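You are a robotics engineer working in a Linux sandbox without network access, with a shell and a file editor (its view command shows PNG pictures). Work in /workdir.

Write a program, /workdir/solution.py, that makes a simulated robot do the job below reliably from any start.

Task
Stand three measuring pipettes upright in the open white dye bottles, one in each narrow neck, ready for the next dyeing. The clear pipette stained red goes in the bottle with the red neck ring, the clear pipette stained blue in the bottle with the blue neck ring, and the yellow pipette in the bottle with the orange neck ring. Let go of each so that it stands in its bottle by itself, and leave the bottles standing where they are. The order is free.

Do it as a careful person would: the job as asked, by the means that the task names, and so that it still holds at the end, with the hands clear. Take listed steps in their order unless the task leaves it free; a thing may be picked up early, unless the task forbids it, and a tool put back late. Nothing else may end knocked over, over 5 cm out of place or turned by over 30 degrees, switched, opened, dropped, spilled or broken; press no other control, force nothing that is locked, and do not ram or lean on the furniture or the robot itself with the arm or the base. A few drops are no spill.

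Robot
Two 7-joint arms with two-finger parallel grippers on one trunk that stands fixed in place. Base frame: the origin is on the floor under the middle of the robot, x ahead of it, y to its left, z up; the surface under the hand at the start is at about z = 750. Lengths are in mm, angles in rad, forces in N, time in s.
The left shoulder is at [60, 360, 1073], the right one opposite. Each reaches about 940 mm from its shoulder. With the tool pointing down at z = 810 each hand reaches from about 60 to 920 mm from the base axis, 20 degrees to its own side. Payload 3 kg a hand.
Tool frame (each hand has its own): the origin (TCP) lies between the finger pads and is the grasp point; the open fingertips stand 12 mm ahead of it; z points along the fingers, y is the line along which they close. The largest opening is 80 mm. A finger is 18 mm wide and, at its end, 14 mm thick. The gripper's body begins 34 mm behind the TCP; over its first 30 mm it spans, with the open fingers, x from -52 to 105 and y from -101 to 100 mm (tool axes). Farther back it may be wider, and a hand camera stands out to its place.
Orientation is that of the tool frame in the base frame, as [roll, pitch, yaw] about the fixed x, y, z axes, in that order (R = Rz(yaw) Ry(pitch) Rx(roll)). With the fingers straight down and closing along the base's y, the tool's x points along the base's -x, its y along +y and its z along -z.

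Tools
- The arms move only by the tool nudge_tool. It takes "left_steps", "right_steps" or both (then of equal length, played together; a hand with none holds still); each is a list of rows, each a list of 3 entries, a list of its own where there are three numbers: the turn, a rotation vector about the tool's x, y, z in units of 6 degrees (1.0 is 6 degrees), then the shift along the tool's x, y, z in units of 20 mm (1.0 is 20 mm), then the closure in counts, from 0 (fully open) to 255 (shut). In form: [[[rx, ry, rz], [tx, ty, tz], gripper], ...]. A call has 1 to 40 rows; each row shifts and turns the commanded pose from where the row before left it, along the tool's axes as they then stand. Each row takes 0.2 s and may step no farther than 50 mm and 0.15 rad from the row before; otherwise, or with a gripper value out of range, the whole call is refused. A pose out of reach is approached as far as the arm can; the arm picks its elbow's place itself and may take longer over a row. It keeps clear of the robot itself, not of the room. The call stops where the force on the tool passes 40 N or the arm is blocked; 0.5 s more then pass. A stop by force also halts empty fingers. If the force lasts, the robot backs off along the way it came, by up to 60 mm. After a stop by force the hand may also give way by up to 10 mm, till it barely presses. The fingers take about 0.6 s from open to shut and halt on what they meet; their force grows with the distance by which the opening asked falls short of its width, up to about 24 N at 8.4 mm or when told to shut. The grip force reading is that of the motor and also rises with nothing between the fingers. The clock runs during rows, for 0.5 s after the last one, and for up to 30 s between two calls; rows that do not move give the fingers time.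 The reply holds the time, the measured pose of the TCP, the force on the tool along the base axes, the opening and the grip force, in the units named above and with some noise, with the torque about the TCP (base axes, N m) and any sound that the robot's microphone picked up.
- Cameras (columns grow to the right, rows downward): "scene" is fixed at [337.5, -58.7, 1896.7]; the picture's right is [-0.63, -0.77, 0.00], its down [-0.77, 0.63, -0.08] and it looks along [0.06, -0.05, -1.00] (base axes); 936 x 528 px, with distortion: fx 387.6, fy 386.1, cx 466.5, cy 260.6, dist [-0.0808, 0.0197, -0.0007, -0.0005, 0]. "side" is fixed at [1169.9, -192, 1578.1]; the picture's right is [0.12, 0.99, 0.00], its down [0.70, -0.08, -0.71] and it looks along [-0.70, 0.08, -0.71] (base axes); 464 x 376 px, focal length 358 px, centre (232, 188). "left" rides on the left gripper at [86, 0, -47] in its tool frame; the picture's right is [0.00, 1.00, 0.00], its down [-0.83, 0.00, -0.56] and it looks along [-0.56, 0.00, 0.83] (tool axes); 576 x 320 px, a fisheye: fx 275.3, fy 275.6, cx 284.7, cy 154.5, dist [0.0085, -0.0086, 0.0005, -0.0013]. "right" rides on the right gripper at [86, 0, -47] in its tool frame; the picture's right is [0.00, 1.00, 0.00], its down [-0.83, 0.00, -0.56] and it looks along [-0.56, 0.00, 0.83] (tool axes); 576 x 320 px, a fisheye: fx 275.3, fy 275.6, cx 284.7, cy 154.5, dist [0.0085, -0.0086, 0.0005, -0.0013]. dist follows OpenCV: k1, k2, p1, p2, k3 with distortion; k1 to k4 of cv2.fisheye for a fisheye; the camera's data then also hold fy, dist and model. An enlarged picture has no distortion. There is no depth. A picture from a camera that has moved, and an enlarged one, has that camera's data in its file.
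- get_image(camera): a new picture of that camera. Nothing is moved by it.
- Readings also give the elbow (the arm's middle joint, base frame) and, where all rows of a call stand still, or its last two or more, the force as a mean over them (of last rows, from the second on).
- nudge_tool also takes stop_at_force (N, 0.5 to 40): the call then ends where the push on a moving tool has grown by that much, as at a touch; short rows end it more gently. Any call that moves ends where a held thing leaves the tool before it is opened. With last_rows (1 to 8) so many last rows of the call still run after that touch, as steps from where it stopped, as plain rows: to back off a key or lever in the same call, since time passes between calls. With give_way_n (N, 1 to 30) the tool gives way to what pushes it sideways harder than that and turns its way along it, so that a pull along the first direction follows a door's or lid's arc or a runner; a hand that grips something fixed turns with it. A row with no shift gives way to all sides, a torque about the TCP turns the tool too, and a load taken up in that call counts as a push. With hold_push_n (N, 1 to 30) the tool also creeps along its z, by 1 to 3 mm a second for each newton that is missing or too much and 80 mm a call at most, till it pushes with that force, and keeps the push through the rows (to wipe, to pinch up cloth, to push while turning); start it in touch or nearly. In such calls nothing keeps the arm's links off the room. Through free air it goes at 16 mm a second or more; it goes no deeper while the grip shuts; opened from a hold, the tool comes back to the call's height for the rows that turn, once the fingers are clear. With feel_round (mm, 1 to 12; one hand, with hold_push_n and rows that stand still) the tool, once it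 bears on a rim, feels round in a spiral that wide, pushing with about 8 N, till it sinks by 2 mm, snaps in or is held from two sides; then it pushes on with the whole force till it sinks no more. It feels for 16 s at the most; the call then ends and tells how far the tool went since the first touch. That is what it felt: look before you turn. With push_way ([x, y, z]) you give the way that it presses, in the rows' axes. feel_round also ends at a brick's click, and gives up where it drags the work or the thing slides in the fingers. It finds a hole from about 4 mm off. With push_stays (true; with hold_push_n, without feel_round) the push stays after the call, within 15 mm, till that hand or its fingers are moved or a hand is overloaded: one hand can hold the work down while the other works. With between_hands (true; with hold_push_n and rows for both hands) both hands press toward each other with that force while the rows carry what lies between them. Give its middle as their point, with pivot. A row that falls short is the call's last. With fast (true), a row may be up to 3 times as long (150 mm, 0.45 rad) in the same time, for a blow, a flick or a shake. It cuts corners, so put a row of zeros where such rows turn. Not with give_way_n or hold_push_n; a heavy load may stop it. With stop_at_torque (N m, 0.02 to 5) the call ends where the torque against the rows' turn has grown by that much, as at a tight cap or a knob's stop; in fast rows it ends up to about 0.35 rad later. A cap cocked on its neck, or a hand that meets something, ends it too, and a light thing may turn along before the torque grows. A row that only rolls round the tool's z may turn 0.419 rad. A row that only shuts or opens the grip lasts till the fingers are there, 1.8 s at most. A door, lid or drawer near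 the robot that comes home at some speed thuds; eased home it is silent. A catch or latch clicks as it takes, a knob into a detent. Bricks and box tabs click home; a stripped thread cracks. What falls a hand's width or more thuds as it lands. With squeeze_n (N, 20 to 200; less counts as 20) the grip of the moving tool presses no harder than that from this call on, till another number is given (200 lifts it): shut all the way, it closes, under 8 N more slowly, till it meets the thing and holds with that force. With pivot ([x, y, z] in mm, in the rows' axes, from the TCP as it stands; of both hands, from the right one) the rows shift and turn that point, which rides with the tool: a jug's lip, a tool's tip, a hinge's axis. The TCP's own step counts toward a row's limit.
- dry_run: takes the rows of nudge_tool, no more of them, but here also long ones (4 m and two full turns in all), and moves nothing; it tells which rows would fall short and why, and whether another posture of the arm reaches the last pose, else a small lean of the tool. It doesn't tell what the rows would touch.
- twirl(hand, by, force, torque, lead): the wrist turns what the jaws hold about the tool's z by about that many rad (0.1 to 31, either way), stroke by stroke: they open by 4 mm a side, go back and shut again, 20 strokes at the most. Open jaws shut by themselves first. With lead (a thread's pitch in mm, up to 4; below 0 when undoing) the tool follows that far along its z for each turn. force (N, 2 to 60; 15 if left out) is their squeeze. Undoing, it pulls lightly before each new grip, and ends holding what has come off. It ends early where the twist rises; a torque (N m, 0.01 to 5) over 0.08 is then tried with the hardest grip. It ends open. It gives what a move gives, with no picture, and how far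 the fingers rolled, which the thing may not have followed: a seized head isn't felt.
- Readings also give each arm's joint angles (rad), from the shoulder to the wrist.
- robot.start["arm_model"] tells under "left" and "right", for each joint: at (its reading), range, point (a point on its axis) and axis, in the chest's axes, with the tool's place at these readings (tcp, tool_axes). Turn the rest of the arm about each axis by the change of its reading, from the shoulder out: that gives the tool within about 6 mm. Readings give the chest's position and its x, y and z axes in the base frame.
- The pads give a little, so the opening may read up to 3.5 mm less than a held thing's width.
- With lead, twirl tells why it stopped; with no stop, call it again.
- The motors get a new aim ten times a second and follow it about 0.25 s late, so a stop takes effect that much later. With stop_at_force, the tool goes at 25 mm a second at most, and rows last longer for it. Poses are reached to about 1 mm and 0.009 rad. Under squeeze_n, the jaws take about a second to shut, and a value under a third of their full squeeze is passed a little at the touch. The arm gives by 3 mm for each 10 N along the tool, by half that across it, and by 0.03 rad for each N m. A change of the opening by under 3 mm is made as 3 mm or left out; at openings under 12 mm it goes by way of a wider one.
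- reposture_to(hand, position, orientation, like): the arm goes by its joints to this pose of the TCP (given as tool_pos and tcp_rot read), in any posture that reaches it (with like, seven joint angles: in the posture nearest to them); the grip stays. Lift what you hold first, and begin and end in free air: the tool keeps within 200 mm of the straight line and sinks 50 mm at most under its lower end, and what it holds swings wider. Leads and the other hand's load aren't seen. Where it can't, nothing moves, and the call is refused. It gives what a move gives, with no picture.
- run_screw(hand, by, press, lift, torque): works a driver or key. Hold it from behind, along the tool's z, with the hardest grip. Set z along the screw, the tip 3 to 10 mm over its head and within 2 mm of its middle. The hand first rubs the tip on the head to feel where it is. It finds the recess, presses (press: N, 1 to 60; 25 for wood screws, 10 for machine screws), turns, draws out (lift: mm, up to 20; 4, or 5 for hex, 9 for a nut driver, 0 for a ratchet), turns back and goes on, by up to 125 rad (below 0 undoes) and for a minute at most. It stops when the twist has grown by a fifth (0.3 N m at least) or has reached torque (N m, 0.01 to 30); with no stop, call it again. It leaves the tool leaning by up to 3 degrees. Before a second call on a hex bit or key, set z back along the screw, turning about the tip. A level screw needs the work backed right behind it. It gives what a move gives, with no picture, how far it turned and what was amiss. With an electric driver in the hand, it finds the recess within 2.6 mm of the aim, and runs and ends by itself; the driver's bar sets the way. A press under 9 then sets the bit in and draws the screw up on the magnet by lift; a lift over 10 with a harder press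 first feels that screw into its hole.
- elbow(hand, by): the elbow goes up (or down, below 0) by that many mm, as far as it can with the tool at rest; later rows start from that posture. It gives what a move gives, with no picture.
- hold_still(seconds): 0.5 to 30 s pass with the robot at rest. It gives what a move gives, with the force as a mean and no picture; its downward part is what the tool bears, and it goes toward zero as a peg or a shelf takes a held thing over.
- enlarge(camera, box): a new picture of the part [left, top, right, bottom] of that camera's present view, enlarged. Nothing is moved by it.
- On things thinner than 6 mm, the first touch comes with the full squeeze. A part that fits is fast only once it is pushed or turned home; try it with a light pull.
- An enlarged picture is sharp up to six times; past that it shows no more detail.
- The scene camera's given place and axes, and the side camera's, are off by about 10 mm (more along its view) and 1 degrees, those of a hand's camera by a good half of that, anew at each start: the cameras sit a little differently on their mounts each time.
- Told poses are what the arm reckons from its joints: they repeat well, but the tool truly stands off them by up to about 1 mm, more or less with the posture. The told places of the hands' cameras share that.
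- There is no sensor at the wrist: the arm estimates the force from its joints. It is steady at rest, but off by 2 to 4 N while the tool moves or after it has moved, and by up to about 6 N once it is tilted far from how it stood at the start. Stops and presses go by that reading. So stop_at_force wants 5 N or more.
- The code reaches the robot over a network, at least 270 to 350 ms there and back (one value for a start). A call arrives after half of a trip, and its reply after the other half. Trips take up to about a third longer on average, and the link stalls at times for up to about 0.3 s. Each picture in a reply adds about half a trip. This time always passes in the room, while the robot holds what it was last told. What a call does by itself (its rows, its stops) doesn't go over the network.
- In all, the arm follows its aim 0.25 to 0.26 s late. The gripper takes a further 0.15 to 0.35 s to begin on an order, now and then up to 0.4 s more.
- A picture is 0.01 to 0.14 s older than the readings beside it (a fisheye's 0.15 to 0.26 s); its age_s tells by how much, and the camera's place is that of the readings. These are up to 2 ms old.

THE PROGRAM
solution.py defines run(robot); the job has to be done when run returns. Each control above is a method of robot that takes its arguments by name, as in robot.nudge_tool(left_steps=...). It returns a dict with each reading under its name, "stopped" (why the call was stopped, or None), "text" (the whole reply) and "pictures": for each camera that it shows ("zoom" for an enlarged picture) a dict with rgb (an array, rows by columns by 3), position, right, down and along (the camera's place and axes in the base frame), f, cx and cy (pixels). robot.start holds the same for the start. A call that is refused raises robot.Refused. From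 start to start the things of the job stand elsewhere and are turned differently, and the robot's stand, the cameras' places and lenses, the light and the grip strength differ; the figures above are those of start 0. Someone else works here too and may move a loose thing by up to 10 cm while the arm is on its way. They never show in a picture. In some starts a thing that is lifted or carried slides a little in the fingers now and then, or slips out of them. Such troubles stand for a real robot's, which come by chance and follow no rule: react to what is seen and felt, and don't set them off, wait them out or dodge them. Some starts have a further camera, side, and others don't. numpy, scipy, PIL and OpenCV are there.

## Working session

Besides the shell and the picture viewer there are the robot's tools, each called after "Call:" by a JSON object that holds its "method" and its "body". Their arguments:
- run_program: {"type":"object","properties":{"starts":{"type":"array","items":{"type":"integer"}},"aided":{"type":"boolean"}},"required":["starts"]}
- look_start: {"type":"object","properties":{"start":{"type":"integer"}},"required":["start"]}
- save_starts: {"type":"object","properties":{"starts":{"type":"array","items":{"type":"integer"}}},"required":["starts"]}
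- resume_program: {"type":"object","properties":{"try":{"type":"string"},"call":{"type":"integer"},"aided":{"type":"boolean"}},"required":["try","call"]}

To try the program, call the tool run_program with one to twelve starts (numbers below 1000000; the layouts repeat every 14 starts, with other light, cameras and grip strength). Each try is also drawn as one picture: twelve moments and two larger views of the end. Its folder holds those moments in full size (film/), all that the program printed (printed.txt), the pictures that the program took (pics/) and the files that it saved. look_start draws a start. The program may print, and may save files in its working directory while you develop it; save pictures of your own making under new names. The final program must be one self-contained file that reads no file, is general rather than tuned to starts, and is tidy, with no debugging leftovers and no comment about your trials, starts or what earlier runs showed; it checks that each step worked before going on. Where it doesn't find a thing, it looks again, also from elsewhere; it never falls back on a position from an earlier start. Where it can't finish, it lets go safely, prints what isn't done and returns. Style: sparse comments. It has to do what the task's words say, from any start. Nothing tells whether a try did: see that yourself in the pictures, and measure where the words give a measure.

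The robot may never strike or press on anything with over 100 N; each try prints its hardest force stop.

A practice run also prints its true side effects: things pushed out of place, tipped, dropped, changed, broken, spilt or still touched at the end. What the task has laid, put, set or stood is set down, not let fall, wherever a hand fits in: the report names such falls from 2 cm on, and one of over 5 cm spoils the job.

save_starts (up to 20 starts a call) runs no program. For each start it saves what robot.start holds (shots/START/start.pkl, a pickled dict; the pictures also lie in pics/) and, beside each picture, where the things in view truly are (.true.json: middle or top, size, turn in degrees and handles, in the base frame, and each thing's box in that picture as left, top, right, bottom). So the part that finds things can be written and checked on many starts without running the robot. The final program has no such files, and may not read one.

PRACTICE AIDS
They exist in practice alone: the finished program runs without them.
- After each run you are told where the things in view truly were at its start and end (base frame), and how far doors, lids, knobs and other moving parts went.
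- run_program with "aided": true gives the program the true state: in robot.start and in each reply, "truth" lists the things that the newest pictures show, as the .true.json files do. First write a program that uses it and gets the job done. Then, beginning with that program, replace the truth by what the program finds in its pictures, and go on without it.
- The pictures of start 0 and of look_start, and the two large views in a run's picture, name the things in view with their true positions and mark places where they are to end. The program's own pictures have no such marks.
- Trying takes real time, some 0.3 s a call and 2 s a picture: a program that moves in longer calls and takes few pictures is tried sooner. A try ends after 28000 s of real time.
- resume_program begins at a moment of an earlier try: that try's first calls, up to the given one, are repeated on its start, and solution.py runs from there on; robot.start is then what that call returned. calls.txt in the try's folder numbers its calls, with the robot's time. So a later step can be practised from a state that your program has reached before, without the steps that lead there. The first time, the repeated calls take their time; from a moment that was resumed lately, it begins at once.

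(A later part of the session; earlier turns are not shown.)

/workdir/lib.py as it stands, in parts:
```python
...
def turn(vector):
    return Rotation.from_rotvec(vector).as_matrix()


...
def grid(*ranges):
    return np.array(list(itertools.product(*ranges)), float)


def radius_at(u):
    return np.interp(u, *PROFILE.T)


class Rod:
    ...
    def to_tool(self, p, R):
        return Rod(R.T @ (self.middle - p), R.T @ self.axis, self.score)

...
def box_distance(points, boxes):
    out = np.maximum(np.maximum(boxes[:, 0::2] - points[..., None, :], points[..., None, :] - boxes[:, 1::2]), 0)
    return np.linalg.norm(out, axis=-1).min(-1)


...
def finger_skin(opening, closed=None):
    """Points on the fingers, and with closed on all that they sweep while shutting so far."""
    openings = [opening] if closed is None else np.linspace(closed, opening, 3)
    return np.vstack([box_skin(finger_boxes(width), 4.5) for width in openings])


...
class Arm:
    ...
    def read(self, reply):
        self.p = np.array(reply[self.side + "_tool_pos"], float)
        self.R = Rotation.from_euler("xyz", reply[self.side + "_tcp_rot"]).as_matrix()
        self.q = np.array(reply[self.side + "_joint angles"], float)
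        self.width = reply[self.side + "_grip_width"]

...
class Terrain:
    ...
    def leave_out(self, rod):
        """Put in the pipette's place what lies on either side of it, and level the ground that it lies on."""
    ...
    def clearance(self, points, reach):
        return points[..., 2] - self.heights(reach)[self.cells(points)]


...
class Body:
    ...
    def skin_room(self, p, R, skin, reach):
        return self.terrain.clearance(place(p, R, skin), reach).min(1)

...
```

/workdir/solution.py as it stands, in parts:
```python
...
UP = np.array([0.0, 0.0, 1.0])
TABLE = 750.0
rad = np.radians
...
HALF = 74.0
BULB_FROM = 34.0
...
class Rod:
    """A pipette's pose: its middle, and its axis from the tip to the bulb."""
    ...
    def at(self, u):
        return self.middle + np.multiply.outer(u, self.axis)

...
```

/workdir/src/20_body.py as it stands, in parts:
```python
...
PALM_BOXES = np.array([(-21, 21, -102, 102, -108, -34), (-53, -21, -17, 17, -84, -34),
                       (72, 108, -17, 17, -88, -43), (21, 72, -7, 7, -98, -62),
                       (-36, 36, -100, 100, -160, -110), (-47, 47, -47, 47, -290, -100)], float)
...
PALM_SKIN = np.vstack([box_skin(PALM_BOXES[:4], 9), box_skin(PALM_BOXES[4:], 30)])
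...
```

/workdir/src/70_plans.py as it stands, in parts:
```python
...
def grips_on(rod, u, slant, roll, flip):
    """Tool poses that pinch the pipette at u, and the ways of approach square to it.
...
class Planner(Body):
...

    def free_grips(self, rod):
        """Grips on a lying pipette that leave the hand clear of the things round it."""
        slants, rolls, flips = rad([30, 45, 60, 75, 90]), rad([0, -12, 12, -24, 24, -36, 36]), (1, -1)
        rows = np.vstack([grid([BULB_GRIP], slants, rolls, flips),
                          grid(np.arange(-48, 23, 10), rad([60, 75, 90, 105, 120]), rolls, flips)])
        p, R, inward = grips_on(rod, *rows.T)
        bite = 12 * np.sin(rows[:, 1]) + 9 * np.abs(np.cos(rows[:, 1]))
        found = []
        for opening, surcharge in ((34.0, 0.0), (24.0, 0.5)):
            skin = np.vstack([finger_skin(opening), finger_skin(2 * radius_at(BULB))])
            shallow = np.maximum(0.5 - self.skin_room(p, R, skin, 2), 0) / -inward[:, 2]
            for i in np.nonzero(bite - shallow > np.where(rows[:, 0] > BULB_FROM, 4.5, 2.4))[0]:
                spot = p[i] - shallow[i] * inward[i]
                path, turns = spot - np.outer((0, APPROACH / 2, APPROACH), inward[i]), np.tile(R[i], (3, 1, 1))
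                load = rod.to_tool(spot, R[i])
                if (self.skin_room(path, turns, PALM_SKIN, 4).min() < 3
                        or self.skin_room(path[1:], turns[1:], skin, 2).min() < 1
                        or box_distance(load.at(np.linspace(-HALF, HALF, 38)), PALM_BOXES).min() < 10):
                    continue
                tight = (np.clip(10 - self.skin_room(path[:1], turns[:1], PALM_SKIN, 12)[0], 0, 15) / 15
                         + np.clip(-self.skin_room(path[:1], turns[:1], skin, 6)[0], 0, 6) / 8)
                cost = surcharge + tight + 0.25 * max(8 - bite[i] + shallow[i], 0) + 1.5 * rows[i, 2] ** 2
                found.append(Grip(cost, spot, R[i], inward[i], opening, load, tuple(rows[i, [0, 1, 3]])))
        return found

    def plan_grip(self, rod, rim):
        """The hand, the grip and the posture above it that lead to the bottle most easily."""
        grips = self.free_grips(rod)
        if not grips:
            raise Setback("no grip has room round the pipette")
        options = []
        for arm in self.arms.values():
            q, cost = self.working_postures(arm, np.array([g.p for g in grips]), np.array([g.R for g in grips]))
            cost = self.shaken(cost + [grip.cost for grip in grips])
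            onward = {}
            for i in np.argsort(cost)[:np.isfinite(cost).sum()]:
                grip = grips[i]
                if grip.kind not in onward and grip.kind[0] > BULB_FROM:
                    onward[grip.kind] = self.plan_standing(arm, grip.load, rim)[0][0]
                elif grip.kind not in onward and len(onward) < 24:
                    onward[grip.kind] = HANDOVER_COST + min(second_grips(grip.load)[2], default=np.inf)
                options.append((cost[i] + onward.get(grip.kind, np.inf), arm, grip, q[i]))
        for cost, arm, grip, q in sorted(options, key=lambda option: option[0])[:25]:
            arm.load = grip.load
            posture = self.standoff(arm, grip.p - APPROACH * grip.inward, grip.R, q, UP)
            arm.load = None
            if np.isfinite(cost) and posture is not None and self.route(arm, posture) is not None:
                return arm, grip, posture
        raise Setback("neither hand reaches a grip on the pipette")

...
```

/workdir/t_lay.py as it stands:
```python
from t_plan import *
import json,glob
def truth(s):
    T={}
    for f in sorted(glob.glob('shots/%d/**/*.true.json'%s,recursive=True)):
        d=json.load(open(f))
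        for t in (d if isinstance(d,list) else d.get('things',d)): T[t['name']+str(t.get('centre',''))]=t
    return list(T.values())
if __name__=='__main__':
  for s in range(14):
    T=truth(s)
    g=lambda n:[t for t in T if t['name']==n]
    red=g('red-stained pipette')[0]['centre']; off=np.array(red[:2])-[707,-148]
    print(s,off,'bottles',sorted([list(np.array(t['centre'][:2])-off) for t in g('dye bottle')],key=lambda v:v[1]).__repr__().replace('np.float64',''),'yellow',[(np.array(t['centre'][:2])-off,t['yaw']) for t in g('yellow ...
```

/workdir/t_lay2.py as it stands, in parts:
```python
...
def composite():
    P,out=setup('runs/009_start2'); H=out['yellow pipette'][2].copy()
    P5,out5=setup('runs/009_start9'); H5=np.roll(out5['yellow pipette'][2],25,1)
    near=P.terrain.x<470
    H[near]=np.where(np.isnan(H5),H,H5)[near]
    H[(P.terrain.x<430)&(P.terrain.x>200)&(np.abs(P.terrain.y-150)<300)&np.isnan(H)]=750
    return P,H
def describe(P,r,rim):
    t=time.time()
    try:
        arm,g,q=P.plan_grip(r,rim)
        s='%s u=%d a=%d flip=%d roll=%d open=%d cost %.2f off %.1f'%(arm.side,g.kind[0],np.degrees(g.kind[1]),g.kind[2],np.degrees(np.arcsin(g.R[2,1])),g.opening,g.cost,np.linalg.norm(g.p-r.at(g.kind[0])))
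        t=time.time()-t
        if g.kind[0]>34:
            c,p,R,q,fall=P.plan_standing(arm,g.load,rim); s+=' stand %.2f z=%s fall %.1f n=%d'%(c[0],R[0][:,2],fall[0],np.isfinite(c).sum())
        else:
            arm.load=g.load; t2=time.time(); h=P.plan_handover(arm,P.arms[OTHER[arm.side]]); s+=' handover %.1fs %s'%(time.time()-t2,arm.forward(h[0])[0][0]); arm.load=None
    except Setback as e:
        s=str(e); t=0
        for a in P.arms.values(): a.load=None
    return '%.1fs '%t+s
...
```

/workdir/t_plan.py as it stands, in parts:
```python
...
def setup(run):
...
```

View /workdir/v/a.png

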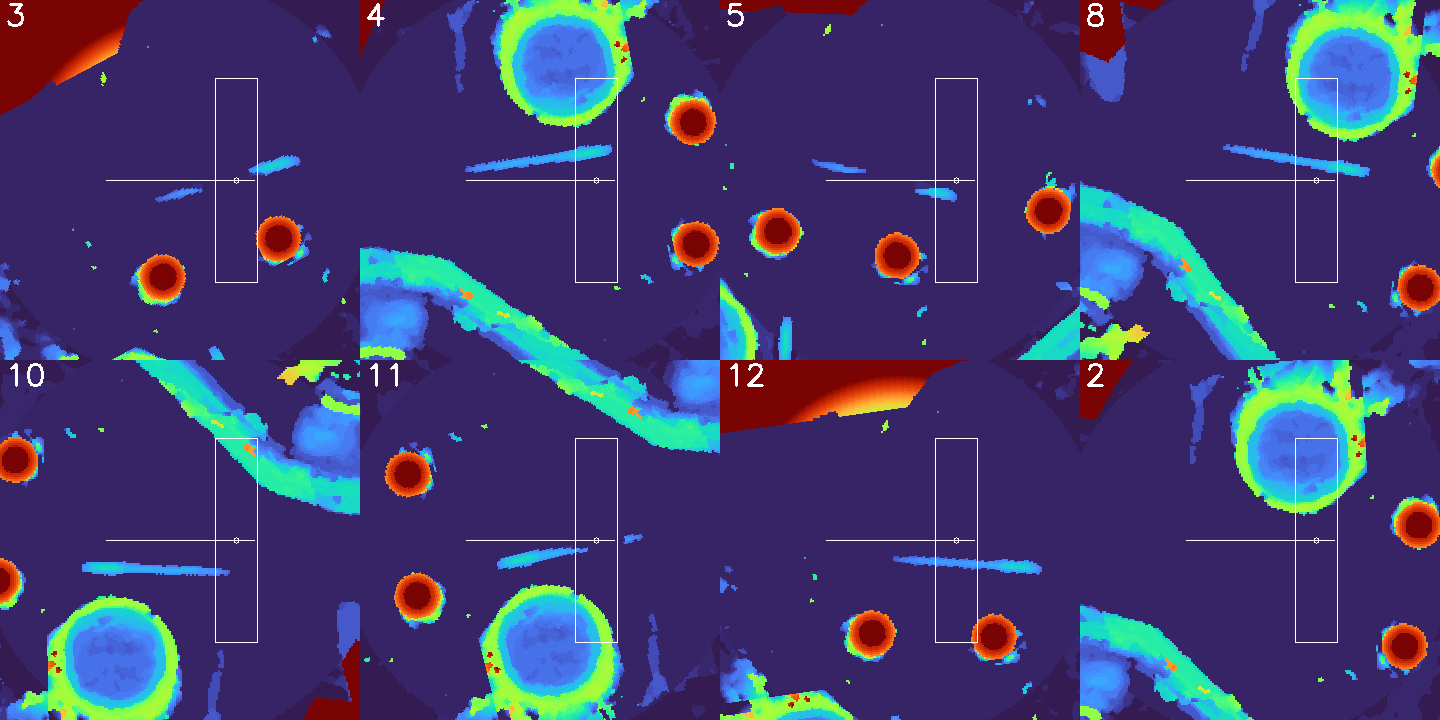

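```bash
cd /workdir && python - <<'EOF'
p='src/70_plans.py'; s=open(p).read()
a=s.index('    def free_grips'); b=s.index('    def plan_grip')
s=s[:a]+'''    def swivels_freely(self, rod, u, skew):
        """Whether the pipette has room to turn on the table about the place u."""
        places = np.arange(-HALF, HALF + 1, 4.0)
        swept = rod.at(u) + (rod.at(places) - rod.at(u)) @ turn(np.outer(np.linspace(0, -skew, 16), UP))
        return self.terrain.clearance(swept, 10).min() > -4

    def free_grips(self, rod):
        """Grips on a lying pipette that leave the hand clear; one that is skewed swivels it as the fingers shut."""
        lying = rod.at(BULB)[2] < TABLE + 13
        rolls = rad([0, -4, 4] if lying else [0, -12, 12, -24, 24, -36, 36])
        rows = np.vstack([grid([BULB_GRIP], rad([30, 45, 60, 75, 90]), rolls, (1, -1)),
                          grid(np.arange(-48, 23, 10), rad([60, 75, 90, 105, 120]), rolls, (1, -1))])
        u, slant, roll, _ = rows.T
        centres, square, square_inward = grips_on(rod, *rows.T)
        styles = [(34.0, 0.0, 0.0), (24.0, 0.0, 0.5)]
        styles += [(34 + 0.3 * abs(skew), rad(skew), 0.5 + abs(skew) / 30) for skew in lying * (-42, -30, -15, 15, 30, 42)]
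        found = []
        for opening, skew, surcharge in styles:
            R, inward = turn(skew * UP) @ square, square_inward @ turn(skew * UP).T
            skin = np.vstack([finger_skin(opening), finger_skin(2 * radius_at(BULB))])
            shallow = np.maximum(0.5 - self.skin_room(centres, R, skin, 2), 0) / -inward[:, 2]
            bite = 12 * np.sin(slant) + 9 * np.abs(np.cos(slant)) - shallow
            p = centres - shallow[:, None] * inward
            for i in np.nonzero(bite > np.where(u > BULB_FROM, 3.8, 2.4))[0]:
                path, turns = p[i] - np.outer((0, APPROACH / 2, APPROACH), inward[i]), np.tile(R[i], (3, 1, 1))
                load = rod.to_tool(centres[i] - shallow[i] * square_inward[i], square[i])
                if (self.skin_room(path, turns, PALM_SKIN, 4).min() < 3
                        or self.skin_room(path[1:], turns[1:], skin, 2).min() < 1
                        or box_distance(load.at(np.linspace(-HALF, HALF, 38)), PALM_BOXES).min() < 10
                        or skew and not self.swivels_freely(rod, u[i], skew)):
                    continue
                tight = (np.clip(10 - self.skin_room(path[:1], turns[:1], PALM_SKIN, 12)[0], 0, 15) / 15
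                         + np.clip(-self.skin_room(path[:1], turns[:1], skin, 6)[0], 0, 6) / 8)
                cost = surcharge + tight + 0.25 * max(8 - bite[i], 0) + 1.5 * roll[i] ** 2
                found.append(Grip(cost, p[i], R[i], inward[i], opening, load, tuple(rows[i, [0, 1, 3]])))
        return found

'''+s[b:]
s=s.replace("for skew in lying * (-42, -30, -15, 15, 30, 42)]","for skew in (-42, -30, -15, 15, 30, 42) if lying]")
open(p,'w').write(s)
p='t_lay2.py'; s=open(p).read()
s=s.replace("""    P,out=setup('runs/009_start2'); H=out['yellow pipette'][2].copy()
    P5,out5=setup('runs/009_start9'); H5=np.roll(out5['yellow pipette'][2],25,1)
""","""    def clean(run):
        P,out=setup(run); m,a,H=out['yellow pipette']; P.terrain.measured=H.copy(); P.terrain.leave_out(Rod(m,a)); H=P.terrain.measured; H[H<757]=750; return P,H
    P,H=clean('runs/009_start2'); H5=np.roll(clean('runs/009_start9')[1],25,1)
""")
s=s.replace("g.opening,g.cost,","g.opening,g.cost,")
open(p,'w').write(s)
EOF
python t_lay2.py
```

```text
0 0.6s right u=56 a=75 flip=1 roll=0 open=34 cost 0.44 off 7.7 stand 0.90 z=[-0.93  0.25 -0.26] fall 0.0 n=3 | free 16 [56]
2 0.5s left u=-48 a=105 flip=-1 roll=0 open=34 cost 1.76 off 11.5 handover 0.4s [485.24  71.9  931.54] | free 6 [-48, -38]
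3 4.9s left u=22 a=90 flip=1 roll=0 open=38 cost 1.84 off 7.4 handover 0.3s [486.56  21.96 982.28] | free 38 [-48, -38, -28, -18, -8, 2, 12, 22]
4 4.5s left u=2 a=119 flip=-1 roll=0 open=43 cost 2.45 off 10.7 handover 0.4s [581.96  43.47 972.59] | free 38 [-48, -38, -28, -18, -8, 2, 12, 22]
5 4.2s left u=56 a=75 flip=1 roll=3 open=34 cost 1.98 off 9.8 stand 0.80 z=[-0.93  0.25 -0.26] fall 0.0 n=4 | free 46 [-38, -28, -18, -8, 2, 12, 22, 56]
6 4.4s right u=22 a=90 flip=1 roll=-3 open=34 cost 1.39 off 9.5 handover 0.3s [485.73 -22.73 984.1 ] | free 41 [-48, -38, -28, -18, 2, 12, 22]
7 2.8s left u=2 a=119 flip=-1 roll=0 open=34 cost 0.95 off 10.7 handover 0.4s [581.96  43.47 972.59] | free 180 [-48, -38, -28, -18, -8, 2, 12, 22]
8 5.2s left u=2 a=119 flip=-1 roll=0 open=34 cost 1.95 off 10.7 handover 0.4s [581.96  43.47 972.59] | free 118 [-48, -38, -28, -18, -8, 2, 12, 22]
9 3.9s left u=56 a=75 flip=1 roll=0 open=38 cost 2.44 off 7.7 stand 0.77 z=[-0.93  0.25 -0.26] fall 0.0 n=4 | free 41 [-48, -38, -28, -18, -8, 12, 22, 56]
10 4.5s left u=56 a=75 flip=-1 roll=0 open=46 cost 3.34 off 7.7 stand 0.38 z=[-0.93 -0.25 -0.26] fall 0.0 n=7 | free 93 [-48, -38, -28, -18, -8, 2, 12, 22, 56]
11 1.8s left u=56 a=59 flip=1 roll=0 open=38 cost 2.09 off 8.8 stand 0.38 z=[-0.84  0.22 -0.5 ] fall 0.0 n=8 | free 14 [12, 22, 56]
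12 4.7s left u=56 a=75 flip=-1 roll=-3 open=38 cost 3.02 off 10.0 stand 0.54 z=[ 0.48  0.84 -0.26] fall 0.0 n=6 | free 56 [-48, -38, -28, -18, -8, 2, 12, 22, 56]
13 3.1s left u=56 a=75 flip=1 roll=0 open=43 cost 2.06 off 7.7 stand 0.84 z=[-0.93  0.25 -0.26] fall 0.0 n=3 | free 243 [-48, -38, -28, -18, -8, 2, 12, 22, 56]
```

```bash
cd /workdir && cat dev_collect.py; cat runs/009_start5/calls.txt | head -30; cat t_det.py | head -50
```

```text
import pickle
def run(robot):
    b=Body(robot); L,Rr=b.arms['left'],b.arms['right']
    data={'start':robot.start,'survey':[],'close':{}}
    truth={}
    def note(r):
        for t in r.get('truth',[]): truth[(t['name'],tuple(t['centre']))]=t
    note(robot.start)
    _e=robot.enlarge
    class Wrap:
        def __getattr__(s,k): return getattr(robot,k)
        def enlarge(s,**k):
            r=_e(**k); note(r); s.last=r['pictures']['zoom']; return r
    b.robot=Wrap()
    def rec(arm,v): return (arm.side,b.robot.last,v.tool,v.opening)
    b.park(L)
    for arm,sg in((Rr,-1),(L,1)):
        for tx,ty,az,tilt,spin in ((420,230,0,5,0),(430,20,90,15,60),(780,30,0,25,20),(780,290,0,25,-30),(600,170,180,25,120)):
            T=np.array([tx,sg*ty,770.]); a=rad(az)*-sg
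            eye=T-440*heading(a,rad(tilt-90))
            try:
                b.look_from(arm,T,eye,spins=-sg*rad(spin+np.array([0,-15,15])))
            except Setback as e: print('fail',tx,ty,e); continue
            v=b.snap(arm,T,230); data['survey'].append(rec(arm,v))
        b.park(arm)
    b.terrain.work=[np.array(k[1]) for k in truth if k[0].endswith('pipette') and 'green' not in k[0] or k[0]=='dye bottle' and k[1][1]<300]; b.terrain.changed()
    for name,arm in(('yellow pipette',L),('red-stained pipette',Rr),('blue-stained pipette',Rr)):
        t=[t for k,t in truth.items() if k[0]==name][-1]; T=np.array(t['centre']); data['close'][name]=[]
        b.park(b.arms[OTHER[arm.side]])
        for az,tilt in((0,0),(45,22),(135,22),(225,22),(315,22)):
            eyes=[T+d*heading(rad(t['yaw']+az),rad(90-tilt)) for d in (310,350,400)]
            try: b.look_from(arm,T,eyes,extra=np.array([0,1,2.]))
            except Setback as e: print('fail',name,az,e); continue
            data['close'][name].append(rec(arm,b.snap(arm,T,150)))
    data['truth']=list(truth.values())
    pickle.dump(data,open('data.pkl','wb'))
1 1.6 s reposture_to
2 3.3 s reposture_to
3 3.5 s enlarge
4 5.2 s reposture_to
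5 5.5 s enlarge
6 7.8 s reposture_to
7 8.1 s enlarge
8 10.3 s reposture_to
9 10.6 s enlarge
10 14.9 s reposture_to
11 15.2 s enlarge
12 19.2 s reposture_to
13 21.5 s reposture_to
14 21.8 s enlarge
15 23.5 s reposture_to
16 23.8 s enlarge
17 26.9 s reposture_to
18 27.2 s enlarge
19 29.9 s reposture_to
20 30.2 s enlarge
21 34.5 s reposture_to
22 34.8 s enlarge
23 38.8 s reposture_to
24 42.2 s reposture_to
25 42.4 s enlarge
26 44.8 s reposture_to
27 45.0 s enlarge
28 47.2 s reposture_to
29 47.5 s enlarge
30 49.7 s reposture_to
from dv import *
import time
for run in RUNS:
    d,c,sv,cl=calibrated(run)
    t=time.time(); rods=find_rods(sv); t=time.time()-t
    out=[]
    for r in rods:
        ds=[r.distance(true_rod(d,n)) for n in NAMES]; k=np.argmin(ds); st=stains(sv,r)
        if max(st.values())>0.03 or ds[k]<40: out.append('%.2f:%s %s'%(r.score,NAMES[k][0]+'%.0f'%ds[k] if ds[k]<40 else '(%d,%d,%d)'%tuple(r.middle),np.array(list(st.values()))))
    print(run[-7:],'%.1fs'%t,' | '.join(out))
```

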